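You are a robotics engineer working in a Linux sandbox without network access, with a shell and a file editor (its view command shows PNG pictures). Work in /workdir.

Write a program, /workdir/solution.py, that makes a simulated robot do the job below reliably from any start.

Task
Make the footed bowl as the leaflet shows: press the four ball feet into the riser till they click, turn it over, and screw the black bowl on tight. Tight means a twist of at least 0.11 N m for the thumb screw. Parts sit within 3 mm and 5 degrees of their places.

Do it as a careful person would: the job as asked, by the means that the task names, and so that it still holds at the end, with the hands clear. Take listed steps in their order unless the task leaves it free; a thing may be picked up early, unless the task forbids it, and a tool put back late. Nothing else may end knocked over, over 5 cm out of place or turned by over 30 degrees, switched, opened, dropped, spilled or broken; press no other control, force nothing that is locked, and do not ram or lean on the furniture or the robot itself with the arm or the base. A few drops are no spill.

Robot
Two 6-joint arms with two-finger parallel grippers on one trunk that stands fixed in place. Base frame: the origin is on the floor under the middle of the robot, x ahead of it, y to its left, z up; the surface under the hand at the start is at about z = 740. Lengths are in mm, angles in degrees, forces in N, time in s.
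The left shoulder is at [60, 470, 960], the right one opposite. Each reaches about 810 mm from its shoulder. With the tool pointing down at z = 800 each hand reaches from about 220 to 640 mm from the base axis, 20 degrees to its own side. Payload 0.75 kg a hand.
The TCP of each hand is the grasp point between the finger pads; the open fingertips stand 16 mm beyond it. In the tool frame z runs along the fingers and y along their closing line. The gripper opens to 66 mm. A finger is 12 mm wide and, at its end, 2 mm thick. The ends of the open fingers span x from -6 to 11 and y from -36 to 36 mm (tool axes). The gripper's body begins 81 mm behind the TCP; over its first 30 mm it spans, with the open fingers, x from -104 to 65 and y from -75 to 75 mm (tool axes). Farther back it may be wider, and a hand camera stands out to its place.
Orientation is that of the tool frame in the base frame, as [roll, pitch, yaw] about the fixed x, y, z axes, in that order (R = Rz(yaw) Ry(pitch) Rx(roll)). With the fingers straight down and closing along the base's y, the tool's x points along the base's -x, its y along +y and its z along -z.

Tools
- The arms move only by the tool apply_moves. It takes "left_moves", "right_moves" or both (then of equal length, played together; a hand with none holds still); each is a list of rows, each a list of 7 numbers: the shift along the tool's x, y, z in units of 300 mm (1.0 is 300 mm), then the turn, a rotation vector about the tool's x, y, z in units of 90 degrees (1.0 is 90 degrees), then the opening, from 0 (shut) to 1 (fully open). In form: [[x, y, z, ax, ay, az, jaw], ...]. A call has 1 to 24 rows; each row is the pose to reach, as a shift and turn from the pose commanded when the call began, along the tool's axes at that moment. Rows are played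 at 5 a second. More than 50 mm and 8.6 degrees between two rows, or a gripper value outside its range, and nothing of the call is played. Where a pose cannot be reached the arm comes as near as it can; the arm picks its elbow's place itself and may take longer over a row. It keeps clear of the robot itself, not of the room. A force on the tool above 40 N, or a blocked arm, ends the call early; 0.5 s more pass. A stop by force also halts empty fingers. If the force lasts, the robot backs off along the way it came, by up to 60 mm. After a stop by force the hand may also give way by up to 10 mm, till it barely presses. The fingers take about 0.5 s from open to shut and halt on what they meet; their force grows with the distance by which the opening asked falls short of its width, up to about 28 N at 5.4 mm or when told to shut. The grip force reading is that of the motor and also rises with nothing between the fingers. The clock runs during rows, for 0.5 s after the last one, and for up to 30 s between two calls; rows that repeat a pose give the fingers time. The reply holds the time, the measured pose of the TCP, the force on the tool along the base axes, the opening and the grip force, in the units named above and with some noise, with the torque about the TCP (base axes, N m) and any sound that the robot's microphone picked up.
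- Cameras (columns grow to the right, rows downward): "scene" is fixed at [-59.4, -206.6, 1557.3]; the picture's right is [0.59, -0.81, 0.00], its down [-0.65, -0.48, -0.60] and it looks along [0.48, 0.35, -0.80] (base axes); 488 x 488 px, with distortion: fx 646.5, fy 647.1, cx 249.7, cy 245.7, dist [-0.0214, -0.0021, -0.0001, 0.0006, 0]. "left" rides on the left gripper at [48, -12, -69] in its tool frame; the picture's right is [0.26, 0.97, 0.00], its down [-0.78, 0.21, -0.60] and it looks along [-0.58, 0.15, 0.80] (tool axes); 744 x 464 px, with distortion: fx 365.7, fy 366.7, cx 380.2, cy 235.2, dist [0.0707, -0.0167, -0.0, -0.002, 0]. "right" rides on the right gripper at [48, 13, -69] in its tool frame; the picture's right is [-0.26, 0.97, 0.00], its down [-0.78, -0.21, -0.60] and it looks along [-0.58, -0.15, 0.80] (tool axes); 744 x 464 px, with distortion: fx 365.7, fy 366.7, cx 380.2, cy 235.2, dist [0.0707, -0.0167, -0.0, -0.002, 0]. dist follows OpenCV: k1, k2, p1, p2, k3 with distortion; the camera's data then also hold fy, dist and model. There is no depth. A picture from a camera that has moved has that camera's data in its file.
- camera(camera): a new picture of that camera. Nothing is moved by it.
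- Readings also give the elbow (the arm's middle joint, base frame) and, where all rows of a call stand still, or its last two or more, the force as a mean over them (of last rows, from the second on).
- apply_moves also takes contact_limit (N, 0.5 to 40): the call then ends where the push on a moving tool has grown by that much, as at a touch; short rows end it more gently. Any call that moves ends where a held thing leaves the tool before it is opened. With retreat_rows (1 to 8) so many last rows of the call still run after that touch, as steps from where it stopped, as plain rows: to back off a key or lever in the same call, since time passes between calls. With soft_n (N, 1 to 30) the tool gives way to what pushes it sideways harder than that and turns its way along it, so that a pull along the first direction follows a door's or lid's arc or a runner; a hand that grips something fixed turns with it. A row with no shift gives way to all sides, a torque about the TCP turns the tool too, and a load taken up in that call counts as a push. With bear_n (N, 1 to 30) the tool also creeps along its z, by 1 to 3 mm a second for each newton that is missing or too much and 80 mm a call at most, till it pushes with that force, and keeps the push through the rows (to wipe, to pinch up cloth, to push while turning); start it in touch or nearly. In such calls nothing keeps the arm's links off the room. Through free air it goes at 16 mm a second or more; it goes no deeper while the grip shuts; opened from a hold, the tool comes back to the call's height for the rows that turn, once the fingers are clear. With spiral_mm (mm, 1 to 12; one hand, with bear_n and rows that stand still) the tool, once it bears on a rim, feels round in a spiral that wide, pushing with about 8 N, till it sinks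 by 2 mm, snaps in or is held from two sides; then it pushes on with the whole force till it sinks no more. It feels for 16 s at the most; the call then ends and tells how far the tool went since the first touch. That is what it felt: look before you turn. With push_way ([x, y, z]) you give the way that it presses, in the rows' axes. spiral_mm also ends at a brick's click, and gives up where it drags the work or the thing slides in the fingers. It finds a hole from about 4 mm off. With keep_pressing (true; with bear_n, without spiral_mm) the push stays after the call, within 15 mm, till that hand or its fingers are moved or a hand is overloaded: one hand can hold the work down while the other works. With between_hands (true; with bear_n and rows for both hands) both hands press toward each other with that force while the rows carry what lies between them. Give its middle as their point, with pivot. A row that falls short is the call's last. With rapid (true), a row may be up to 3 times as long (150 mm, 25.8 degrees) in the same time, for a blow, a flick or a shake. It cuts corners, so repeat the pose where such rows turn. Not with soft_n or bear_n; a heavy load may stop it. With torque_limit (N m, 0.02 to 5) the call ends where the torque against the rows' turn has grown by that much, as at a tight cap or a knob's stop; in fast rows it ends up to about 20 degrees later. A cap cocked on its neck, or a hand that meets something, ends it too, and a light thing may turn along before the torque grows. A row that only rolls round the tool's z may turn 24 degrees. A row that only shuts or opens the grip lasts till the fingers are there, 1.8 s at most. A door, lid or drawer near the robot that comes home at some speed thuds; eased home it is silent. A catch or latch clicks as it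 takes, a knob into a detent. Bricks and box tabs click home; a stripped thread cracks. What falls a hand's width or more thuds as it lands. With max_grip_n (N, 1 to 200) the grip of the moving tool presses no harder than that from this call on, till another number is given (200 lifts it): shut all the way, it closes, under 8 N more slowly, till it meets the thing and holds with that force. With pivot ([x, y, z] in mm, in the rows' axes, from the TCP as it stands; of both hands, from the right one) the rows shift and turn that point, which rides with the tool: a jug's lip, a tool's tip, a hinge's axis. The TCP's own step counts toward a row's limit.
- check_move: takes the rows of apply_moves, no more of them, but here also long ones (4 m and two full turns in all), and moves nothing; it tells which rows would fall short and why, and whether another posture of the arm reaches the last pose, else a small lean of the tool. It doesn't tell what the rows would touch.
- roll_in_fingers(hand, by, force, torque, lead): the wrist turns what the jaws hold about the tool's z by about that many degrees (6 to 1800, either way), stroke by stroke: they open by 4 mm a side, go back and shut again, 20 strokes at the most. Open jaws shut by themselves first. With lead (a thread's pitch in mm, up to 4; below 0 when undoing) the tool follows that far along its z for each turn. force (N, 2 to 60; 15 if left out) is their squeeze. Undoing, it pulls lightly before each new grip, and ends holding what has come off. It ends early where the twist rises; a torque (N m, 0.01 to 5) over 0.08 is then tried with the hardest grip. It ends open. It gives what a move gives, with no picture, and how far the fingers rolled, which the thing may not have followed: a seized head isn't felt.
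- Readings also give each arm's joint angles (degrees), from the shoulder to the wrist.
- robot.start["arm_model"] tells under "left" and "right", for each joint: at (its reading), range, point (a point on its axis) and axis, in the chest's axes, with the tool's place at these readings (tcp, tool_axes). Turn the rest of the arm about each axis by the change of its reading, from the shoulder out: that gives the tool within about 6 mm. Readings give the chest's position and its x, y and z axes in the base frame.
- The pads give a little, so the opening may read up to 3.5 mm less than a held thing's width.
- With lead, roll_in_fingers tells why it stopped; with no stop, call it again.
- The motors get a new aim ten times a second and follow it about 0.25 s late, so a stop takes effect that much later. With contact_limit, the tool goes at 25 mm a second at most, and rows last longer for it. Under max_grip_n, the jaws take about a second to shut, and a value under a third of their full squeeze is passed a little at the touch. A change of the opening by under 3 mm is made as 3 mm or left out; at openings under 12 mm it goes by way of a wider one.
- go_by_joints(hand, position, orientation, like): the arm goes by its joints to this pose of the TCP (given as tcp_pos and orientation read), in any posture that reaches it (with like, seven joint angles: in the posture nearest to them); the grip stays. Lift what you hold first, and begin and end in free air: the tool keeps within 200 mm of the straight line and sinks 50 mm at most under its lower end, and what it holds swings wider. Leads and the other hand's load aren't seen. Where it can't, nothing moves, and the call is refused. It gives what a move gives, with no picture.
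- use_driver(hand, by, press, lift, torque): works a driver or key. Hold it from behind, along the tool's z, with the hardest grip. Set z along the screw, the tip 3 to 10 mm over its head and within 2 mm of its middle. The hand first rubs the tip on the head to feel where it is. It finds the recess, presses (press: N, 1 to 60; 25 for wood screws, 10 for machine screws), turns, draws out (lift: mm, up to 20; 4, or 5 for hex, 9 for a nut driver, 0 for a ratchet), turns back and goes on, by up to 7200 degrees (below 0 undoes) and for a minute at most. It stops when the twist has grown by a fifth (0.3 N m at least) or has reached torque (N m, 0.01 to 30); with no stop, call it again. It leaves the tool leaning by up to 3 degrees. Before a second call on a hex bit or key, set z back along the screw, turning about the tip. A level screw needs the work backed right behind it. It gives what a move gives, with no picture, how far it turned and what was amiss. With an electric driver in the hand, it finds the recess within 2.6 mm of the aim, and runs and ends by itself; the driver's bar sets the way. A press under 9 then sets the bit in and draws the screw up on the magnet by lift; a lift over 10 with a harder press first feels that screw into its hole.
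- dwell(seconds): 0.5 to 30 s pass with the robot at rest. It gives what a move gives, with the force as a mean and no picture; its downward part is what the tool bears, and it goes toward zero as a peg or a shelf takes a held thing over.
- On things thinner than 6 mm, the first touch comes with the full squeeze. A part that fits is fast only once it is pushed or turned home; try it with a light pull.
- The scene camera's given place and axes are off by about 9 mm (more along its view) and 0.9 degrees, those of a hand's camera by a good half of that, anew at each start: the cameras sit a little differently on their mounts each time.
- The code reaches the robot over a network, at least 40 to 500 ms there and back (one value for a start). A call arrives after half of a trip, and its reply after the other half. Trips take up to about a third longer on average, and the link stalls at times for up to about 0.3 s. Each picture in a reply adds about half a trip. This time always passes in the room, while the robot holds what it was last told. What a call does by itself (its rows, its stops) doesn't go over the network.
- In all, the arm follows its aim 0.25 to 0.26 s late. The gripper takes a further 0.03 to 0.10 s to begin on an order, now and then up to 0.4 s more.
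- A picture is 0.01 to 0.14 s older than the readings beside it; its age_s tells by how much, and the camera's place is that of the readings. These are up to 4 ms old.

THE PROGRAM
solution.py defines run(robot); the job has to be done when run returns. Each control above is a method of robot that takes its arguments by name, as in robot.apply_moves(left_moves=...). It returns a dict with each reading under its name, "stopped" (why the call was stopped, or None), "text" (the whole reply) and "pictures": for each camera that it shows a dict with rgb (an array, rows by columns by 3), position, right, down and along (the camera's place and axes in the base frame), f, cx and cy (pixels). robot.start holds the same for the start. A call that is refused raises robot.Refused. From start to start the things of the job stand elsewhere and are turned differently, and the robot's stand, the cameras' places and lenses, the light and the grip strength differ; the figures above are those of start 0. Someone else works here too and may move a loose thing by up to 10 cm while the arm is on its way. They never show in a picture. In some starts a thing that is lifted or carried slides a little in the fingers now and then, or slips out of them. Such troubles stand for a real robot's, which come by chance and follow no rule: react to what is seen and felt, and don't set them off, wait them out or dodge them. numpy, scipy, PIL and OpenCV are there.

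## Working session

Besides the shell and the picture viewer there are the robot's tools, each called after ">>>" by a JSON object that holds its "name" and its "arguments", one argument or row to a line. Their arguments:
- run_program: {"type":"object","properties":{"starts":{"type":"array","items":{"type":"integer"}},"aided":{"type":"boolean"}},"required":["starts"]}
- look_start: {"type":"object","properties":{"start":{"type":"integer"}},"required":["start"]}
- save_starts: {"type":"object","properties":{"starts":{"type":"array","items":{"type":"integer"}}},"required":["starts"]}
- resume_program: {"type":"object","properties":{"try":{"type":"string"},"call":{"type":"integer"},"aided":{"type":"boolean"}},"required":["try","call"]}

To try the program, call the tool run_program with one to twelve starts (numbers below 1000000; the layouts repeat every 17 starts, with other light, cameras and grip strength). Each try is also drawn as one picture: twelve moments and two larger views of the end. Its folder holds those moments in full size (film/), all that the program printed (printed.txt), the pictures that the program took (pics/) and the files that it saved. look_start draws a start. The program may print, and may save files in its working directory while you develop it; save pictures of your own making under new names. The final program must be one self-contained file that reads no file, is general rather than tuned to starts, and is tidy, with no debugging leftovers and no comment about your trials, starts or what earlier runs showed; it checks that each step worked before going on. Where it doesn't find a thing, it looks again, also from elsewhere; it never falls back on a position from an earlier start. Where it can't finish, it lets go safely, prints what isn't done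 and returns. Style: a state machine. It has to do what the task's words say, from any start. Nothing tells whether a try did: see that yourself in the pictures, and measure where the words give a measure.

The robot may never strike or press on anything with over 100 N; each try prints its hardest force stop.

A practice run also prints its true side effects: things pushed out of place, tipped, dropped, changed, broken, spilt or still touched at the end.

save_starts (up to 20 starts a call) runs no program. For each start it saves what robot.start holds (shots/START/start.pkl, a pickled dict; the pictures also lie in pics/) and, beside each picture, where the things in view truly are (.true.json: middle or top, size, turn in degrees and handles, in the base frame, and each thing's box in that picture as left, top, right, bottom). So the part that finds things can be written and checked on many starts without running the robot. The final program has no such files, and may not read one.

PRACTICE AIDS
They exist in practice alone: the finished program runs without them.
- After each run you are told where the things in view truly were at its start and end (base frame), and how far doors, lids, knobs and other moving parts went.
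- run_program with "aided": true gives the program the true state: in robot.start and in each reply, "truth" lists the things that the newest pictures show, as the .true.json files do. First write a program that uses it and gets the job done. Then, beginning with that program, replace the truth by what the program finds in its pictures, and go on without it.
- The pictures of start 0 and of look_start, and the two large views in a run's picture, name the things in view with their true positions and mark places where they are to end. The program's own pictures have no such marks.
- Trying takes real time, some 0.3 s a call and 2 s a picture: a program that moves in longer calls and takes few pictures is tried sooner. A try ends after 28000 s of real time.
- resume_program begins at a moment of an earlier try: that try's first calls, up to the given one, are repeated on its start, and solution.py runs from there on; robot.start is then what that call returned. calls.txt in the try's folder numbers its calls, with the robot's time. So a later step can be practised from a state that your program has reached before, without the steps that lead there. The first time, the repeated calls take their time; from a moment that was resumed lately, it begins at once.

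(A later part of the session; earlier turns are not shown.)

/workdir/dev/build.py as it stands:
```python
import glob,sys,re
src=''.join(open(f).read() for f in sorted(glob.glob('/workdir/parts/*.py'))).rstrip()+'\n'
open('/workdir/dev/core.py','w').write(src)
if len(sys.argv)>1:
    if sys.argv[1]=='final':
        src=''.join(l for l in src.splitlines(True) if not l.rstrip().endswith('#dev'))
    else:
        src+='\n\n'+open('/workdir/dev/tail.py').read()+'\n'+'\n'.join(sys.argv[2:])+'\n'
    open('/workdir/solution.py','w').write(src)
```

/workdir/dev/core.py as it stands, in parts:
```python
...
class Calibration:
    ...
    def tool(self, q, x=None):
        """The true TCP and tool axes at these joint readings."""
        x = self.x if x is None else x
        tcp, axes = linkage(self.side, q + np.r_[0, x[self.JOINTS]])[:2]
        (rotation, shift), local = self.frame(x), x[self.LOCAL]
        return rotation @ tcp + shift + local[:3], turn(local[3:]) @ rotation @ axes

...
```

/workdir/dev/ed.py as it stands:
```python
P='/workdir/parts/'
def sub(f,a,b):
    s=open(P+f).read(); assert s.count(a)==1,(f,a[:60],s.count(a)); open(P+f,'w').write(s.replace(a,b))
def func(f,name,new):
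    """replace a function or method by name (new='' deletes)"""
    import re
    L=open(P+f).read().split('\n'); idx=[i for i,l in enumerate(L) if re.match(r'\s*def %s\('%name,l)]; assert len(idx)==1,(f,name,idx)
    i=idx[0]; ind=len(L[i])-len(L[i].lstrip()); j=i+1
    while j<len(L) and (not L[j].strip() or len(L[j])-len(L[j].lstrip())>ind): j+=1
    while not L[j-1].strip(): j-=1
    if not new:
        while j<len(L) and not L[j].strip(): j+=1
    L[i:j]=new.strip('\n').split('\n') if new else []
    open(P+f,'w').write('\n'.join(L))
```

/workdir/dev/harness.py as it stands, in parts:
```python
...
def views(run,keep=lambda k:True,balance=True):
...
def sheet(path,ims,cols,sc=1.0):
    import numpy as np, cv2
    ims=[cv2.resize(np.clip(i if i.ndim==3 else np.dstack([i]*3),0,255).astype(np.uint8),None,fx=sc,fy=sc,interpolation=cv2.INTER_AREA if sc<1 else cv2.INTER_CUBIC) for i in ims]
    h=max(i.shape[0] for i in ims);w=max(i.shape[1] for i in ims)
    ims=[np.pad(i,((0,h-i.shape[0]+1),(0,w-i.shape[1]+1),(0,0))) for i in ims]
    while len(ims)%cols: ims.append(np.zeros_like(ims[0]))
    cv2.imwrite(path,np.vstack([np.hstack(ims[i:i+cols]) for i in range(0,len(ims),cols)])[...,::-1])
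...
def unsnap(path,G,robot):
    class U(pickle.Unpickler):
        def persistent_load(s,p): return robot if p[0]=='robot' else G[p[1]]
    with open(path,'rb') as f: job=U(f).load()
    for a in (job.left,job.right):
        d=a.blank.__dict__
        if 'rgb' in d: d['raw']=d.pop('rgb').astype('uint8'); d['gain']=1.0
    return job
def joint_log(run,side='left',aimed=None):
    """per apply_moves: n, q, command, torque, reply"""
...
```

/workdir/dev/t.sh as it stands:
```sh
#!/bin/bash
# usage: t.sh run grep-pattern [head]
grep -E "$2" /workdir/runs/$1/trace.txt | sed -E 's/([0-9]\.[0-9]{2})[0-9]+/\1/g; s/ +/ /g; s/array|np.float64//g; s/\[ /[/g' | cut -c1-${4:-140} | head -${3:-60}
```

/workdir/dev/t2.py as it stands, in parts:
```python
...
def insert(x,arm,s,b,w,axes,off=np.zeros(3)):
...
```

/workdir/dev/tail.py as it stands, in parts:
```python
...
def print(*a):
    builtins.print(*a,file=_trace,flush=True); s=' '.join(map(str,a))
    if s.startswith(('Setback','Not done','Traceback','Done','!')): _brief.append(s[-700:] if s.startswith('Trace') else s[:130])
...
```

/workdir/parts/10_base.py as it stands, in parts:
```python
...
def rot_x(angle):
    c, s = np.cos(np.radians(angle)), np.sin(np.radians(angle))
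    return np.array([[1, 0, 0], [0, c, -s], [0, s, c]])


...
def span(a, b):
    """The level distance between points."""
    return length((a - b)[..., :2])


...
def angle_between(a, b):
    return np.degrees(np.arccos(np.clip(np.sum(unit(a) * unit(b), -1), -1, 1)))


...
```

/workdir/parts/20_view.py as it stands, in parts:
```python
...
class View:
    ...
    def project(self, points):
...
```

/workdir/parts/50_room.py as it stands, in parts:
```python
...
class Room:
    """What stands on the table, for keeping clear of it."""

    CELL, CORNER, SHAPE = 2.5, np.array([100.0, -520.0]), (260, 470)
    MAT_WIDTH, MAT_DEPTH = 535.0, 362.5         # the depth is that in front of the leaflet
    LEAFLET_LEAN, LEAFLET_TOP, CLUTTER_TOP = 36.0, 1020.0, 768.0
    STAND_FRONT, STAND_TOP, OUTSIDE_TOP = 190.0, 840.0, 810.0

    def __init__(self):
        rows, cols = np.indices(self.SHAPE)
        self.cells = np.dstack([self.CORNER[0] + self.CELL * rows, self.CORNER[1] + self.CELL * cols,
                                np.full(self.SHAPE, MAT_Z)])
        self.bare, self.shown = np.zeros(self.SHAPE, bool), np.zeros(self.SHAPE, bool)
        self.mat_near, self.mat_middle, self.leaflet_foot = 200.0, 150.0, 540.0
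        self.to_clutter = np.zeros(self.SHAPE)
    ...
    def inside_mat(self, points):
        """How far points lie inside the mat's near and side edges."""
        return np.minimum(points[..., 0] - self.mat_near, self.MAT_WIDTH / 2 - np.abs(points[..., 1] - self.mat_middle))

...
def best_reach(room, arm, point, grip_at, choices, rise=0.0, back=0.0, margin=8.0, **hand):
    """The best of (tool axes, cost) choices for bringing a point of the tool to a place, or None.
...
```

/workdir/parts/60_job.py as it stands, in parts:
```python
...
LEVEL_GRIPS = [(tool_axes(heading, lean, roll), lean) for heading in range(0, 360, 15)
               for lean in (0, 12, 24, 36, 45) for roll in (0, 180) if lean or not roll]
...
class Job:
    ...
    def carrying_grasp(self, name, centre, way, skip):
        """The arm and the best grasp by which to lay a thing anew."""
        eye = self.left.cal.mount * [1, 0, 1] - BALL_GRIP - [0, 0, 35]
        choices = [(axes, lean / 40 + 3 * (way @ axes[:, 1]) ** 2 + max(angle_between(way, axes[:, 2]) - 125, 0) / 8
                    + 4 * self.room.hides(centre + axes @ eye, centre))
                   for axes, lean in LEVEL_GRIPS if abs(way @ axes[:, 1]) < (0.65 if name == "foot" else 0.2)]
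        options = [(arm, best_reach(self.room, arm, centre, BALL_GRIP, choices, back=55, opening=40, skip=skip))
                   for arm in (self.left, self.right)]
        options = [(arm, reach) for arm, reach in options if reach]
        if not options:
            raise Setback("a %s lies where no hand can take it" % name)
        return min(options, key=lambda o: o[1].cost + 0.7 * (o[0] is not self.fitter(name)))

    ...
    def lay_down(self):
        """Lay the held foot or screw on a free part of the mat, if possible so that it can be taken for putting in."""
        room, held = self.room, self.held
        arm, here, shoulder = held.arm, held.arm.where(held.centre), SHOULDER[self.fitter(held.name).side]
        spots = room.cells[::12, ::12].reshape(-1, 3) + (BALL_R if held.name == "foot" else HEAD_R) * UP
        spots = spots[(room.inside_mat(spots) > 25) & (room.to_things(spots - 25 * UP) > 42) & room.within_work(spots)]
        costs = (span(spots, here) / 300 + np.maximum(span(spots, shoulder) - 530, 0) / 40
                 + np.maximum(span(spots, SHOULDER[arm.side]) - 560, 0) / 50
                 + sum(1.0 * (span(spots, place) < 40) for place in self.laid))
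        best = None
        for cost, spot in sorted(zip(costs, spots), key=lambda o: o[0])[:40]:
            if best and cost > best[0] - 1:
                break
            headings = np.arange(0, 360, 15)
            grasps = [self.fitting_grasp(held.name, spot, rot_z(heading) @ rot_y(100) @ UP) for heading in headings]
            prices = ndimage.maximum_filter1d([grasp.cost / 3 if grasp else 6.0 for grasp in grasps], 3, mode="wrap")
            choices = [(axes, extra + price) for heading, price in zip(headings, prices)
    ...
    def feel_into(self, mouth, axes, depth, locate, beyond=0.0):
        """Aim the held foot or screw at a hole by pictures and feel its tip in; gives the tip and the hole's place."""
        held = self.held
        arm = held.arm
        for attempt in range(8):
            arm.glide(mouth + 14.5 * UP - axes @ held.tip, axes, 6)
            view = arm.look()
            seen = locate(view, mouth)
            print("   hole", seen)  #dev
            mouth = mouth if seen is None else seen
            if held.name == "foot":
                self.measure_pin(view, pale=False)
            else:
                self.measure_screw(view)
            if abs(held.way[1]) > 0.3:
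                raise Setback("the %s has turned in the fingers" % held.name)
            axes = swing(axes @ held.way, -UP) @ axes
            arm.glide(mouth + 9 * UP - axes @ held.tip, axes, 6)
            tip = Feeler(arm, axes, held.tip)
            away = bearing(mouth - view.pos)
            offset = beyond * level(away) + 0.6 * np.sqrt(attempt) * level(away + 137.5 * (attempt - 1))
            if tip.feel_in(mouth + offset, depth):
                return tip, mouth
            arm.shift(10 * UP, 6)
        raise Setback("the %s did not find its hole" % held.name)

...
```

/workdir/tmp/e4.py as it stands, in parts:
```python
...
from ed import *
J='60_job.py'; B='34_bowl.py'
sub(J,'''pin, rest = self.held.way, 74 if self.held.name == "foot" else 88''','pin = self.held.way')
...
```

```bash
cd /workdir; cat > tmp/q18.py <<'EOF'
import glob,re,numpy as np
rows=[]
for f in sorted(glob.glob('runs/04[45]_start*/trace.txt')+glob.glob('runs/034_start*/trace.txt')):
    L=open(f).read().split('\n'); last=None
    for i,l in enumerate(L):
        if l.startswith('foot ['): last=l
        m=re.search(r'lay at \[(.*?)\] cost (\S+) lean (\S+) tilt (\S+) heading (\S+)',l)
        if m and last:
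            p=np.array(m[1].split(),float); nxt=[x for x in L[i+1:i+6] if x.startswith(('foot [','Setback'))]
            if not nxt: continue
            n=re.search(r'foot \[(.*?)\] tilt (\S+) heading (\S+) (\S+) (\S+)',nxt[0])
            if n:
                q=np.array(n[1].split(),float); d=np.linalg.norm((q-p)[:2])
                rows.append((f[5:16],last.split()[-8],p[:2],float(m[2]),float(m[3]),float(m[4]),float(m[5]),round(d,1),n[2],n[3],n[5]))
            else: rows.append((f[5:16],last.split()[-8],p[:2],float(m[2]),float(m[3]),float(m[4]),float(m[5]),99,nxt[0][:60]))
print(len(rows), np.percentile([r[7] for r in rows],[25,50,75,90]))
for r in rows:
    if r[7]>7 or r[5]>80 or r[-1]!='fit': print(*r)
EOF
python3 tmp/q18.py
```

```text
110 [ 1.9    3.4    7.275 99.   ]
034_start15 right [310.  20.] 2.9 30.0 84.0 -105.0 99 Setback in take_foot: a foot is not where it was
034_start16 right [280.  20.] 5.8 4.0 125.0 -105.0 99 Setback in take_foot: a foot is not where it was
034_start16 left [250.  50.] 0.8 24.0 74.0 -135.0 7.8 67 -153 fit
034_start18 left [310.  80.] 1.1 29.0 74.0 -135.0 99 Setback in lay_down: stopped in row 15 (left hand): the held
034_start19 right [310.  20.] 1.2 8.0 74.0 -135.0 99 Setback in take_foot: a foot is not where it was
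034_start19 right [310. -40.] 2.5 10.0 74.0 -90.0 99 Setback in take_foot: a foot is not where it was
034_start19 right [370.  20.] 3.2 19.0 74.0 30.0 99 Setback in take_foot: a foot is not where it was
034_start21 left [340. 140.] 1.3 30.0 74.0 -105.0 99 Setback in lay_down: stopped in row 5 (left hand): the held 
034_start24 left [430. 230.] 1.5 8.0 74.0 -120.0 15.6 83 -132 carry
034_start24 left [280. 230.] 1.0 9.0 74.0 180.0 7.6 68 -168 fit
034_start24 right [370.  50.] 9.6 43.0 125.0 -75.0 2.6 140 -74 carry
034_start24 left [280. 230.] 2.2 42.0 74.0 150.0 7.2 81 139 fit
034_start25 right [310.  20.] 2.9 33.0 84.0 -120.0 6.6 68 -119 fit
034_start25 right [310.  20.] 4.0 39.0 96.0 -90.0 12.0 69 -84 fit
034_start27 left [250.  50.] 0.6 5.0 74.0 -135.0 8.4 68 -153 fit
034_start27 left [400.  50.] 1.6 12.0 84.0 15.0 1.1 86 17 fit
034_start27 right [370.  20.] 4.1 33.0 84.0 -120.0 1.7 82 -119 fit
034_start31 left [280. 200.] 1.1 0.0 84.0 -135.0 1.6 86 -135 fit
034_start31 left [250. 110.] 1.2 12.0 84.0 180.0 1.8 69 177 fit
044_start43 right [250. -10.] 2.2 1.0 84.0 -150.0 2.3 81 -153 fit
044_start45 right [280.  50.] 2.6 15.0 74.0 105.0 5.7 83 104 carry
044_start47 left [280. -10.] 1.1 8.0 74.0 -105.0 5.0 83 -102 carry
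044_start47 left [520. 230.] 2.4 28.0 84.0 -105.0 1.6 83 -107 fit
044_start47 right [280.  50.] 3.5 27.0 84.0 90.0 6.9 84 85 fit
044_start49 right [340.  20.] 3.2 35.0 84.0 -120.0 1.9 81 -118 fit
044_start50 right [280. -10.] 1.9 0.0 84.0 -120.0 9.2 68 -129 fit
044_start50 right [310. 140.] 5.5 35.0 84.0 -105.0 5.6 82 -98 fit
044_start51 left [460. 200.] 1.3 18.0 74.0 15.0 7.2 70 26 fit
044_start54 left [430. 110.] 0.7 9.0 74.0 30.0 11.2 68 7 fit
044_start55 right [310.  20.] 1.8 31.0 74.0 -90.0 18.1 68 -129 fit
044_start55 right [310. -10.] 2.0 11.0 74.0 -105.0 19.4 68 -42 fit
045_start58 right [370.  50.] 5.9 34.0 110.0 -135.0 14.6 67 -148 fit
045_start59 right [280.  50.] 2.3 38.0 74.0 -120.0 99 Setback in lay_down: stopped in row 12 (right hand): the hel
045_start59 right [280. -10.] 4.4 38.0 96.0 -90.0 7.8 67 -93 fit
045_start61 left [400.  50.] 1.7 11.0 84.0 15.0 1.4 83 16 fit
045_start61 right [250.  20.] 2.1 4.0 84.0 180.0 2.6 83 179 fit
045_start61 right [370.  50.] 3.8 33.0 84.0 -120.0 8.5 68 -103 fit
045_start62 left [430. 200.] 2.0 40.0 74.0 15.0 8.9 84 17 fit
045_start64 left [520. 200.] 2.6 35.0 84.0 -90.0 5.3 81 -97 fit
045_start64 right [280.  50.] 3.5 28.0 84.0 90.0 4.3 87 90 carry
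045_start64 left [310.  20.] 1.5 14.0 74.0 -165.0 7.3 66 -149 fit
045_start65 left [280. 200.] 1.1 2.0 84.0 -135.0 1.3 85 -136 fit
045_start65 left [490. 170.] 2.7 32.0 84.0 30.0 6.6 83 31 fit
045_start65 right [280.  50.] 3.2 43.0 74.0 105.0 6.3 85 97 carry
045_start66 right [310.  20.] 1.3 8.0 74.0 -90.0 99 Setback in lay_down: stopped in row 6 (right hand): the held
045_start66 right [ 310. -100.] 4.5 37.0 74.0 -105.0 157.4 83 -80 fit
045_start66 right [310.  20.] 4.4 22.0 96.0 -105.0 7.3 68 -103 fit
045_start67 right [280. -10.] 5.2 12.0 110.0 -120.0 99 Setback in take_foot: a foot lies where no hand can take it
045_start67 right [310.  20.] 4.7 40.0 96.0 -90.0 99 Setback in take_foot: a foot is not where it was
045_start67 left [310. 110.] 3.7 39.0 96.0 90.0 11.5 69 101 fit
```

```bash
cd /workdir; cat > tmp/e2.py <<'EOF'
import sys; sys.path.insert(0,'dev')
from ed import *
sub('50_room.py','STAND_FRONT, STAND_TOP, OUTSIDE_TOP = 190.0, 840.0, 810.0','STAND_FRONT, STAND_TOP, OUTSIDE_TOP = 184.0, 840.0, 810.0')
sub('60_job.py','''                   for axes, lean in LEVEL_GRIPS if abs(way @ axes[:, 1]) < (0.65 if name == "foot" else 0.2)]
        options = [(arm, best_reach(''','''                   for axes, lean in LEVEL_GRIPS if abs(way @ axes[:, 1]) < (0.65 if name == "foot" else 0.2)]
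        if name == "foot":
            choices += [(axes @ rot_x(cant), cost + 2.5) for axes, cost in choices for cant in (-8, 8)]
        options = [(arm, best_reach(''')
sub('60_job.py','''                 + sum(1.0 * (span(spots, place) < 40) for place in self.laid))''','''                 + np.maximum(90 - room.inside_mat(spots), 0) / 50
                 + sum(1.0 * (span(spots, place) < 40) for place in self.laid))''')
EOF
python3 tmp/e2.py; python3 dev/build.py; dev/t.sh 045_start62 '.' 400 150 | sed -n '9,75p'
```

```text
-- CHECK_RISER #43 t79
riser [430.2 72.4 767. ] 45.0 [False False False False] True []
-- TAKE_FOOT #46 t88
 raised 0.1
foot [321.1 -76. 761.1] tilt 82 heading -29 left carry lean 24 gap 13.0 cost 0.7
 held at [2.6 0.2 9.7] 22.7
-- LAY_DOWN #59 t119
 lay at [280. -10. 761.1] cost 0.8 lean 15 tilt 74 heading -105
-- TAKE_FOOT #65 t134
 raised -0.0
foot [279.8 -7.5 761.1] tilt 86 heading -106 left fit lean 40 gap 12.7 cost 0.3
 held at [4.2 0.5 10.3] 22.9
 in hand [4. 0.5 10.2] [5.6 -0.1 7. ] alpha 40.0 side 0.8 score 2.1
-- FIT_FOOT #81 t166
 socket [456.1 45.2 767. ] gap 32.9 cost 0.3
 hole [456. 45.2 767. ]
 in hand [4. 0.5 10.2] [5.6 -0. 7.2] alpha 37.8 side 0.7 score 1.1
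 not in [2.4 -0.3 -1.4]
 hole [454.6 45.5 767. ]
 in hand [3.9 0.6 10.1] [5.6 0. 7. ] alpha 43.8 side 3.3 score 1.2
 not in [0.3 -0.4 -0.9]
 hole [453.8 45.5 767. ]
 in hand [3.9 0.7 10.1] [5.5 0.1 7. ] alpha 46.2 side 3.7 score 1.3
 not in [1. -0.2 -1. ]
 hole [452.7 45.9 767. ]
 in hand [3.7 0.6 10. ] [4. 0.5 9.4] alpha 53.2 side 5.0 score 1.0
 not in [1.2 -0.8 -1. ]
 hole [451.3 46.2 767. ]
 in hand [3.2 0.6 9.8] [3.5 0.5 9.3] alpha 57.4 side 8.5 score 1.3
 not in [1.8 -1.1 -1.5]
 hole [451. 46.2 767. ]
 in hand [2.7 0.5 9.5] [2.9 0.4 9.2] alpha 60.9 side 11.6 score 1.4
 not in [2.1 0. 0.1]
 hole [450.2 46. 767. ]
 in hand [2.5 0.4 9.4] [2.2 0.5 9.9] alpha 63.1 side 12.9 score 1.4
 in after 0 [4. 0.5 -8.4]
 pushed 21 False [9.2 -0.9 32.1] [458. 49. 779.3]
-- CHECK_RISER #198 t330
Setback in check_riser: the riser is not where it was
-- RECOVER #201 t336
-- SURVEY #201 t336
left 7 views 7 on grid 4 unseen 1 18
right 4 views 4 on grid 4 unseen 0 14
bowl [445. 355. 794.] 0.94
riser [405. 75. 767.] 0.85
gold [479.6 -117.7 780. ] [315.8 -226.1 752.1] [550.4 -170.5 761.1] [491.7 -173.9 761.1]
-- CHECK_RISER #224 t386
riser [407.2 77. 767. ] 41.0 [False False False False] True []
-- TAKE_FOOT #227 t398
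 raised -0.2
foot [317.7 -227.2 752.1] tilt 84 heading -107 right carry lean 0 gap 15.3 cost 0.2
 held at [3.6 -0.1 8.3] 22.4
-- LAY_DOWN #242 t430
 lay at [280. -10. 761.1] cost 1.5 lean 10 tilt 74 heading -150
-- TAKE_FOOT #249 t444
 raised 0.5
foot [280.5 -10.9 761.1] tilt 68 heading -151 left fit lean 28 gap 12.7 cost -0.3
 held at [3.6 0.4 9.7] 22.7
 in hand [3.6 0.4 9.6] [4.8 -0. 7.2] alpha 36.7 side -0.8 score 2.0
-- FIT_FOOT #265 t480
 socket [431.1 47.9 767. ] gap 33.9 cost 0.2
 hole [431. 47.8 767. ]
 in hand [3.6 0.4 9.7] [4.9 -0.1 7.2] alpha 34.5 side -0.4 score 1.0
 in after 0 [1.8 -2.3 -9.9]
 pushed 33 True [4.6 -2.1 17.8] [431.3 47.4 777.4]
-- CHECK_RISER #291 t519
riser [402.9 74.4 767. ] 41.0 [False False False True] True []
```

```bash
cd /workdir; cat > tmp/q19.py <<'EOF'
import glob,re,numpy as np
# attempts per fit against alpha
rows=[]
for f in sorted(glob.glob('runs/04[45]_start*/trace.txt')+glob.glob('runs/034_start*/trace.txt')):
    T=open(f).read().split('\n-- ')
    for b in T:
        if b.startswith('FIT_FOOT'):
            al=[(float(a),float(s)) for a,s in re.findall(r'alpha (\S+) side (\S+)',b)]
            n=len(re.findall('not in',b)); m=re.search(r'in after (\d) \[(.*?)\]',b); p=re.search(r'pushed (\d+) (\w+) \[(.*?)\] \[(.*?)\]',b)
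            rows.append((f[5:16],n,al[0] if al else None,al[-1] if al else None,m and m[1],m and np.array(m[2].split(),float),p and (p[1],p[2],p[3],p[4].split()[-1])))
print(len(rows),np.bincount([r[1] for r in rows]))
for r in rows:
    if r[1]>=2 or not r[6] or r[6][1]!='True' or np.linalg.norm(r[5][:2])>3: print(*r)
EOF
python3 tmp/q19.py
```

```text
122 [99  7  6  1  0  2  1  2  4]
034_start16 8 (34.8, -0.4) (36.3, -0.5) None None None
034_start16 2 (38.3, -0.3) (39.4, -1.8) 4 [ 0.6 -1.7 -9.7] ('60', 'False', '  9.5 -13.9  33.1', '776.2')
034_start16 5 (33.7, -0.4) (35.2, 0.2) 3 [-0.5 -0.1 -9.7] ('15', 'True', ' 2.7 -3.7  8.1', '777.5')
034_start16 0 (39.2, 0.8) (39.2, 0.8) 3 [ 1.6  0.8 -8.7] ('60', 'False', ' 1.7 -3.5 32. ', '776.2')
034_start16 2 (37.0, -2.8) (37.1, -3.2) 4 [ 0.7 -1.6 -9.1] ('21', 'True', ' 2.4 -4.  11. ', '778.')
034_start18 0 (30.8, 1.4) (30.8, 1.4) None None None
034_start18 7 (44.5, -9.8) (44.4, -10.7) 4 [ 1.7 -0.3 -9.5] ('30', 'True', ' 2.2 -4.9 12.9', '777.2')
034_start24 8 (35.3, 0.2) (28.2, -8.3) None None None
034_start24 3 (33.1, -0.2) (44.7, 1.6) 2 [ 0.1  1.4 -9.6] ('24', 'True', ' 2.9  0.4 13.1', '777.3')
034_start25 8 (33.1, -1.1) (41.1, -8.9) None None None
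034_start25 0 None None None None None
034_start25 8 (33.0, 0.6) (35.2, 0.6) None None None
034_start25 7 (40.5, -0.3) (40.7, -0.2) 4 [ 1.1 -0.6 -9.2] ('42', 'True', ' 1.5 -4.6 16.9', '776.7')
034_start27 0 (39.6, -0.0) (39.6, -0.0) 4 [ 0.5  0.  -9.8] ('54', 'False', ' 1.5  2.2 34.5', '775.7')
034_start31 2 (34.4, 0.3) (31.0, -6.5) 0 [ -0.9   0.6 -10.8] ('42', 'False', ' 2.  -1.5 34.8', '777.2')
034_start31 5 (32.1, 0.6) (43.6, 11.2) 4 [-0.7 -2.6 -7. ] ('39', 'False', ' 9.6 -1.5 34.7', '780.8')
044_start43 0 None None None None None
044_start45 0 (40.2, 11.3) (40.2, 11.3) 2 [ 3.4 -0.7 -9.1] ('60', 'False', ' 9.3 -7.7 34.4', '778.2')
044_start49 0 None None None None None
044_start51 2 None None 1 [ 1.5 -0.2 -9.2] ('24', 'True', ' 3.5 -5.7 15.1', '778.7')
044_start51 0 None None None None None
044_start53 2 None None 0 [ -0.   -0.7 -10.2] ('12', 'True', ' 2.8 -3.9  7.7', '777.4')
045_start57 2 (34.0, -0.3) (23.4, -10.4) 0 [ 0.3  0.  -8.1] ('48', 'False', ' 3.7 -5.1 35.3', '780.9')
045_start59 0 (34.8, 1.3) (34.8, 1.3) 0 [-1.1 -0.1 -9.8] ('60', 'False', '  7.5 -11.1  33.1', '774.5')
045_start62 6 (37.8, 0.7) (63.1, 12.9) 0 [ 4.   0.5 -8.4] ('21', 'False', ' 9.2 -0.9 32.1', '779.3')
045_start65 1 (48.6, 4.8) (48.5, 7.2) 1 [ 1.4  0.  -7.7] ('60', 'False', ' 9.3 -8.2 32.2', '778.3')
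045_start67 0 (40.5, 0.5) (40.5, 0.5) 0 [ 1.3 -1.5 -9.3] ('51', 'False', '  8.7 -11.8  29.8', '776.6')
```

```bash
cd /workdir; for r in 044_start45 045_start57 045_start59 045_start65 034_start31 034_start27 034_start16; do echo == $r; grep -A4 "pushed [0-9]* False" runs/$r/trace.txt | cut -c1-130 | grep -v "^--$"; done; grep -h "pushed" runs/04[45]*/trace.txt | awk '{print $2,$3}' | sort | uniq -c | sort -k2n | tr '\n' ';'
```

```text
== 044_start45
   pushed 60 False [ 9.3 -7.7 34.4] [453.2 102.4 778.2]
-- CHECK_RISER #252 t458
riser [424.   76.3 767. ] 47.0 [ True False  True  True] True []
-- PRESS_FEET #254 t464
   pushed 24 True [ 2.5 -1.2 17.6] [450.8 103.4 777.3]
== 045_start57
   pushed 48 False [ 3.7 -5.1 35.3] [396.3 225.6 780.9]
-- CHECK_RISER #144 t270
riser [368.4 255.7 767. ] 46.0 [False False False  True] True []
-- PRESS_FEET #146 t273
   pushed 33 True [ 2.5 -4.  20.2] [395.1 230.5 777.6]
== 045_start59
   pushed 60 False [  7.5 -11.1  33.1] [378.8 165.5 774.5]
-- CHECK_RISER #316 t622
   crossed [ 32.7  26.8  97.1 -81.7 -18.   16.9] [ 32.7  26.8  97.1 -81.7  18.   16.9] [ 32.8  26.5  97.3 -81.8  17.7  17.3]
riser [404.5 137.6 767. ] 43.0 [ True  True  True  True] True []
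-- PRESS_FEET #320 t631
== 045_start65
   pushed 60 False [ 9.3 -8.2 32.2] [370.1 250.3 778.3]
-- CHECK_RISER #260 t566
   crossed [ 23.5  -2.8 136.  -17.3 -18.   55.2] [ 23.5  -2.8 136.  -17.3  18.   55.2] [ 23.8  -2.9 136.2 -17.5  17.8  55.3]
riser [404.  271.9 767. ] 43.5 [ True False  True  True] True []
-- PRESS_FEET #264 t577
== 034_start31
   pushed 42 False [ 2.  -1.5 34.8] [388.  243.5 777.2]
-- CHECK_RISER #272 t416
riser [414.6 271.7 767. ] 46.0 [ True False  True  True] True []
-- PRESS_FEET #274 t420
   pushed 24 True [ 2.2 -2.1 18.9] [387.5 245.9 777.2]
   pushed 39 False [ 9.6 -1.5 34.7] [381.6 296.8 780.8]
-- CHECK_RISER #462 t683
riser [403.9 272.2 767. ] 49.0 [ True False  True  True] True [array([379.2, 291. , 779.1])]
-- TAKE_FOOT #465 t691
   raised -0.3
== 034_start27
   pushed 54 False [ 1.5  2.2 34.5] [343.  120.5 775.7]
-- CHECK_RISER #239 t446
riser [369.8 146.7 767. ] 47.0 [ True False  True  True] True []
-- PRESS_FEET #241 t450
   pushed 24 True [ 4.9 -3.2 18.6] [344.  119.3 777.2]
== 034_start16
   pushed 60 False [  9.5 -13.9  33.1] [415.   31.5 776.2]
-- CHECK_RISER #374 t626
riser [389.7  58.5 767. ] 43.5 [False False False  True] True []
-- PRESS_FEET #376 t630
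   pushed 24 True [ 0.  0. 18.] [415.6  28.3 778.4]
   pushed 60 False [ 1.7 -3.5 32. ] [414.1  85.2 776.2]
-- CHECK_RISER #667 t1102
riser [386.8  54.7 767. ] 44.5 [ True False  True  True] True []
-- PRESS_FEET #669 t1107
   pushed 27 True [-1.4  1.9 21.1] [415.7  81.8 778.4]
      2 6 True;      1 9 True;      1 12 True;      9 15 True;      9 18 True;      1 21 False;      9 21 True;     13 24 True;      8 27 True;      7 30 True;     12 33 True;      3 36 True;      1 39 True;      2 42 True;      1 48 False;      1 51 False;      3 60 False;
```

```bash
cd /workdir; cat > tmp/q20.py <<'EOF'
import sys; sys.path.insert(0,'tmp')
from q11 import *
run='045_start62'
vs=views(run,lambda q:81<q['n']<=198 and q['tag'].startswith('feel_into'))
ims=[]
for v in vs:
    tcp,ax=v.tool; x,y=v.project(tcp+ax@np.array([12,0,22.])).astype(int)
    im=np.pad(255*(v.rgb/255)**0.7,((100,100),(100,100),(0,0)))[y:y+200,x:x+200]; ims.append(im)
sheet('tmp/a.png',ims,4,1.9)
J=joint_log(run)
for j in J:
    if 84<j['n']<=115: 
        job=globals().get('job') or unsnap('runs/'+run+'/081_FIT_FOOT.state',vars(core),None)
        p,R=job.left.cal.tool(j['q']); print(j['n'],p+R@(np.array([4,.5,10.2])+21.7*np.array([np.sin(np.radians(37.8)),0,np.cos(np.radians(37.8))])),j['F'],len(j['k']['left_moves']))
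EOF
python3 tmp/q20.py
```

```text
85 [456.14  45.45 779.11] [-2.1  2.7  1.1] 9
87 [456.01  45.38 773.87] [-2.2  2.9  0.8] 5
88 [457.5   45.78 770.51] [-3.   4.   1.6] 2
89 [457.74  45.66 768.88] [-1.6  2.9  0.9] 2
90 [457.18  45.41 767.02] [-3.2  3.1  1.4] 2
91 [457.38  45.31 767.02] [-3.1  4.2  2. ] 2
92 [457.39  44.61 766.32] [-1.2  2.3  1.7] 2
93 [457.59  44.52 766.32] [-3.3  3.4  3.1] 2
94 [457.97  44.06 766.12] [-1.4  1.   3.8] 2
95 [456.97  45.24 766.2 ] [ 4.  -4.5  2.2] 2
96 [456.47  45.73 766.22] [-3.   4.9  6.5] 2
97 [458.27  45.5  765.98] [-4.1  4.4  7.1] 2
98 [460.33  44.84 765.33] [ 0.9 -0.8  7.8] 2
99 [459.71  45.04 765.5 ] [ 4.2 -2.3  3.3] 2
100 [457.94  45.99 771.29] [ 1.7 -3.2 -2.4] 5
101 [454.25  45.54 777.14] [ 3.2 -3.5 -2.2] 5
103 [455.66  44.79 771.78] [ 1.9 -4.5 -3.1] 7
104 [458.55  45.67 770.93] [-1.4  3.1  1.4] 2
105 [458.82  45.89 768.21] [-3.   3.   1.6] 2
106 [459.21  45.6  768.31] [-2.3  2.8  0.6] 2
107 [459.21  45.57 766.71] [-2.6  3.2  1.8] 2
108 [459.13  45.11 766.37] [-2.6  4.2  2.5] 2
109 [459.51  44.88 766.29] [-3.8  3.7  5.6] 2
110 [460.04  44.19 766.21] [-2.1  2.8  6.1] 2
111 [459.32  44.76 766.3 ] [ 4.3 -4.7  1.8] 2
112 [458.23  44.93 765.98] [0.2 2.2 5.7] 2
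113 [458.74  44.86 765.89] [-3.   5.3  8.7] 2
114 [459.07  44.9  765.75] [ 0.  -0.1  3.7] 2
115 [459.02  46.11 772.06] [ 2.2 -3.1 -2.3] 5
```

View /workdir/tmp/a.png

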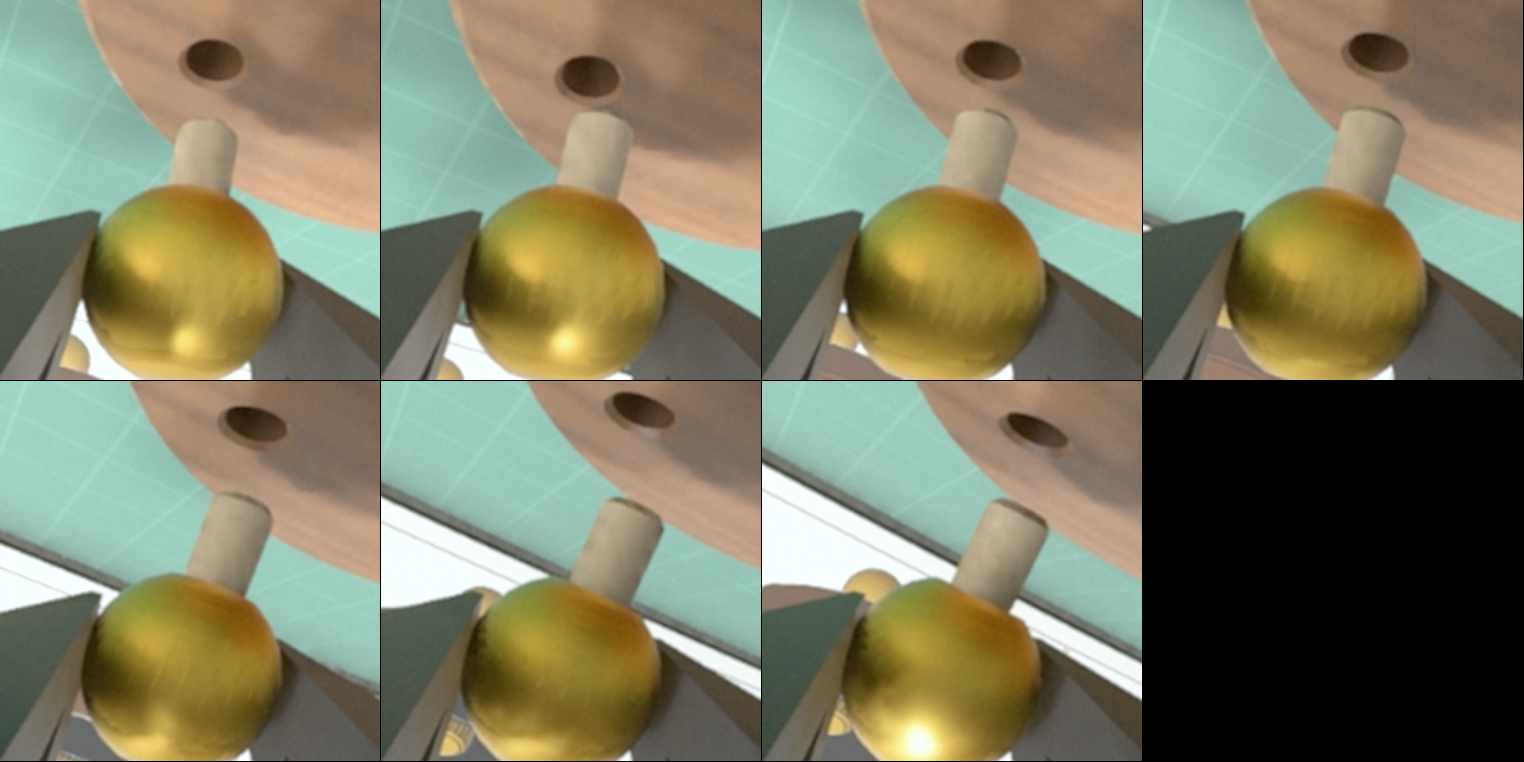

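```bash
cd /workdir; cat > tmp/e3.py <<'EOF'
import sys; sys.path.insert(0,'dev')
from ed import *
sub('60_job.py','''        arm = held.arm
        for attempt in range(8):''','''        arm, first_way = held.arm, held.way
        for attempt in range(8):''')
sub('60_job.py','''            if abs(held.way[1]) > 0.3:
''','''            if abs(held.way[1]) > 0.3 or (held.name == "foot" and angle_between(held.way, first_way) > 15):
''')
EOF
python3 tmp/e3.py; python3 dev/build.py; grep -n -A12 "^-- TURN_OVER" runs/045_start64/trace.txt | cut -c1-170; grep -h "tip onto" runs/04[45]*/trace.txt runs/03[34]*/trace.txt | cut -c1-120; grep -l "does not stand on its feet" runs/0[34]*/trace.txt
```

```text
99:-- TURN_OVER #361 t771
100-   tip onto [336.1  98.  754. ] -90 cost 7.9 ball [441.5 -10.2 778. ] lean 12
101--- CHECK_TOP #374 t815
102-Setback in check_top: the riser does not stand on its feet
103--- RECOVER #377 t822
104--- SURVEY #377 t822
105-left 6 views 6 on grid 4 unseen 0 18
106-right 5 views 5 on grid 4 unseen 0 8
107-bowl [460. 180. 799.] 0.9832260797421135
108-riser [340. 150. 767.] 0.9397327821425817
109-gold [ 477.8 -173.6  780. ]
110--- CHECK_RISER #400 t872
111-riser [340.4 152.5 767. ] 88.0 [ True  True  True  True] True []
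112:-- TURN_OVER #403 t888
113-   tip onto [320.4  92.5 754. ] -90 cost 4.0 ball [339.1 114.5 778. ] lean 25
114--- CHECK_TOP #416 t929
115-top [328.   83.9 790.1] [328.3  84.2 790.1]
116--- TAKE_BOWL #418 t934
117-bowl [463.8 171.8 797.5] [ 0.2 -0.5 57.3] 100.0
118-     [463.8 171.8 797.5] [ 0.2 -0.5 57.3] 2 False
119-   grasp cost 0.2 [ 0.2  0.2 -1. ] [ 5.  65.4 12.8]
120-   again [462.6 172.2 798.7] 100.0
121--- SET_BOWL #429 t961
122-   riser [327.7  83.7 790.1] was [328.   83.9 790.1]
123-   in hand [ 6.6 62.6 17.1] [  9.3 -18.   53.6] foot [14.7 46.8 63.9] 3.2
124-   in hand [ 6.1 63.5 18.5] [  9.1 -17.6  53.7] foot [14.1 48.1 65.4] 3.2
   tip onto [343.   76.8 754. ] -135 cost 1.5 ball [397.4  48.7 778. ] lean 25
   tip onto [441.4  36.9 754. ] 15 cost 8.7 ball [447.8  44.2 778. ] lean 12
   tip onto [280.1  52.4 754. ] -105 cost 2.4 ball [352.3  26.5 778. ] lean 0
   tip onto [322.   99.8 754. ] -135 cost 1.1 ball [356.6  71.5 778. ] lean 12
   tip onto [447.8 217.3 754. ] 30 cost 0.4 ball [474.7 244.1 778. ] lean 25
   tip onto [367.8  71.9 754. ] -90 cost 3.4 ball [441.4  44.6 778. ] lean 12
   tip onto [415.8 234.6 754. ] 30 cost 1.1 ball [445.1 258.8 778. ] lean 25
   tip onto [346.7 172.8 754. ] -135 cost 7.2 ball [419.3 166.4 778. ] lean 12
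   tip onto [378.5 242.1 754. ] 45 cost 1.7 ball [384.2 290.1 778. ] lean 25
   tip onto [272.7 170.9 754. ] -165 cost 3.7 ball [325.4 144.5 778. ] lean 12
   tip onto [324.4 137.6 754. ] -150 cost 2.8 ball [376.6 111.7 778. ] lean 25
   tip onto [328. 126. 754.] -150 cost 3.4 ball [340.9  79.4 778. ] lean 25
   tip onto [282.4 233.7 754. ] 90 cost 4.0 ball [389.3 180.6 778. ] lean 25
   tip onto [356.   85.6 754. ] -135 cost 1.1 ball [368.7  59.2 778. ] lean 25
   tip onto [364.7 135.5 754. ] -135 cost 1.3 ball [338.  108.4 778. ] lean 25
   tip onto [336.1  98.  754. ] -90 cost 7.9 ball [441.5 -10.2 778. ] lean 12
   tip onto [320.4  92.5 754. ] -90 cost 4.0 ball [339.1 114.5 778. ] lean 25
   tip onto [402.5 274.4 754. ] 45 cost 1.0 ball [430.1 300.5 778. ] lean 25
   tip onto [323.1 132.7 754. ] -135 cost 2.7 ball [396.9 105.1 778. ] lean 25
   tip onto [288.7  58.7 754. ] -105 cost 1.9 ball [360.5  33.3 778. ] lean 12
   tip onto [447.9 221.3 754. ] 30 cost 0.3 ball [474.3 248.7 778. ] lean 25
   tip onto [372.9 103.9 754. ] -105 cost 2.9 ball [327.  136.1 778. ] lean 25
   tip onto [332.6 101.7 754. ] -150 cost 2.0 ball [401.9  99.3 778. ] lean 25
   tip onto [270.5 247.5 754. ] 90 cost 2.6 ball [396.9 174.9 778. ] lean 25
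   tip onto [402.9 273.9 754. ] 45 cost 1.0 ball [427.3 303.  778. ] lean 25
   tip onto [289.3 232.1 754. ] -180 cost 4.1 ball [341.6 206.2 778. ] lean 25
runs/045_start64/trace.txt
```

```bash
cd /workdir; python3 dev/build.py dev 'RESUME="045_start64/361_TURN_OVER"' 'STOP="CHECK_TOP"'; sed -n '355,362p' runs/045_start64/calls.txt | cut -c1-150
```

```text
355 756.5 s apply_moves
356 757.8 s apply_moves
357 759.2 s apply_moves
358 761.5 s apply_moves
359 767.4 s apply_moves
360 770.6 s apply_moves
361 770.9 s camera
362 780.2 s apply_moves
```

>>> {"name": "resume_program", "arguments": {
  "try": "045_start64",
  "call": 361,
  "aided": true
}}

```text
start 64: the program ran to its end; ended at 813 s after 21 calls; force stops 0; side effects: none; picture: runs/046_start64/film.png
truly, at the start (base frame, mm): round riser middle [436.0, 24.0, 758.0], turned -89.0 degrees; black bowl middle [372.0, 179.0, 774.0], turned -177.0 degrees; ball foot middle [472.0, -255.0, 752.0], turned -43.0 degrees; ball foot middle [314.0, -30.0, 760.0], turned -156.0 degrees; ball foot middle [561.0, -89.0, 760.0], turned -91.0 degrees; ball foot middle [528.0, 27.0, 760.0], turned 114.0 degrees; thumb screw middle [490.0, -165.0, 770.0], turned -89.0 degrees; bowl project board middle [526.0, 26.0, 752.0], turned -89.0 degrees; teal t-shirt middle [478.0, -439.0, 772.0], its own corners (two of the hem, then the upper outer ends) [[453.0, -466.0, 741.0], [463.0, -407.0, 741.0], [448.0, -348.0, 741.0], [522.0, -483.0, 741.0]], the middle of its top edge [493.0, -415.0, 801.0], 19% lying open; bowl leaflet middle [700.0, 30.0, 882.0], turned -89.0 degrees
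truly, at the end (base frame, mm): round riser middle [410.0, 37.0, 781.0], turned -66.0 degrees; black bowl middle [466.0, 185.0, 774.0], turned -177.0 degrees; ball foot middle [375.0, 51.0, 766.0], turned 70.0 degrees; thumb screw middle [490.0, -164.0, 770.0], turned -89.0 degrees; bowl project board middle [526.0, 26.0, 752.0], turned -89.0 degrees; teal t-shirt middle [478.0, -439.0, 772.0], its own corners (two of the hem, then the upper outer ends) [[453.0, -466.0, 741.0], [463.0, -407.0, 741.0], [448.0, -348.0, 741.0], [522.0, -483.0, 741.0]], the middle of its top edge [493.0, -415.0, 801.0], 19% lying open; bowl leaflet middle [700.0, 30.0, 882.0], turned -89.0 degrees
```

```bash
cd /workdir; cat runs/046_start64/trace.txt | cut -c1-220
```

```text
-- TURN_OVER #361 t0
   tip onto [416.1  18.  754. ] -30 cost 7.8 ball [444.3  43.4 778. ] lean 12
   . gripped #369 [445.6  44.8 778.4] F [-0.3  0.5  3. ] w 22.7 [([421.0, 30.0, 758.0], 0, -92.0)]
   . hanging #372 [471.3 -13.5 868.6] F [ 2.8 -4.5 -3.4] w 22.7 [([480.0, -3.0, 824.0], 67, -139.0)]
   . on rim #374 [470.7 -12.8 847.4] F [-0.3 -1.4  1.7] w 22.7 [([480.0, -3.0, 803.0], 69, -138.0)]
   . over #376 [442.6   1.4 844.5] F [ 0.8 -2.6  5. ] w 22.7 [([464.0, 4.0, 804.0], 88, -124.0)]
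   . down #378 [386.7  22.7 806.4] F [ 0.  -2.3  3.5] w 22.3 [([431.0, 19.0, 799.0], 140, -70.0)]
   . open #380 [386.9  23.  807.1] F [-0.2  0.1 -0.1] w 34.6 [([430.0, 17.0, 799.0], 139, -67.0)]
   . out #382 [330.5  68.6 828.9] F [-0.7  0.8 -2.1] w 34.6 [([410.0, 37.0, 781.0], 180, -66.0)]
-- CHECK_TOP #382 t813
peak 160 MB
```

```bash
cd /workdir; python3 dev/build.py dev; python3 dev/lint.py
```

```text
unused []
long []
2585 lines
```

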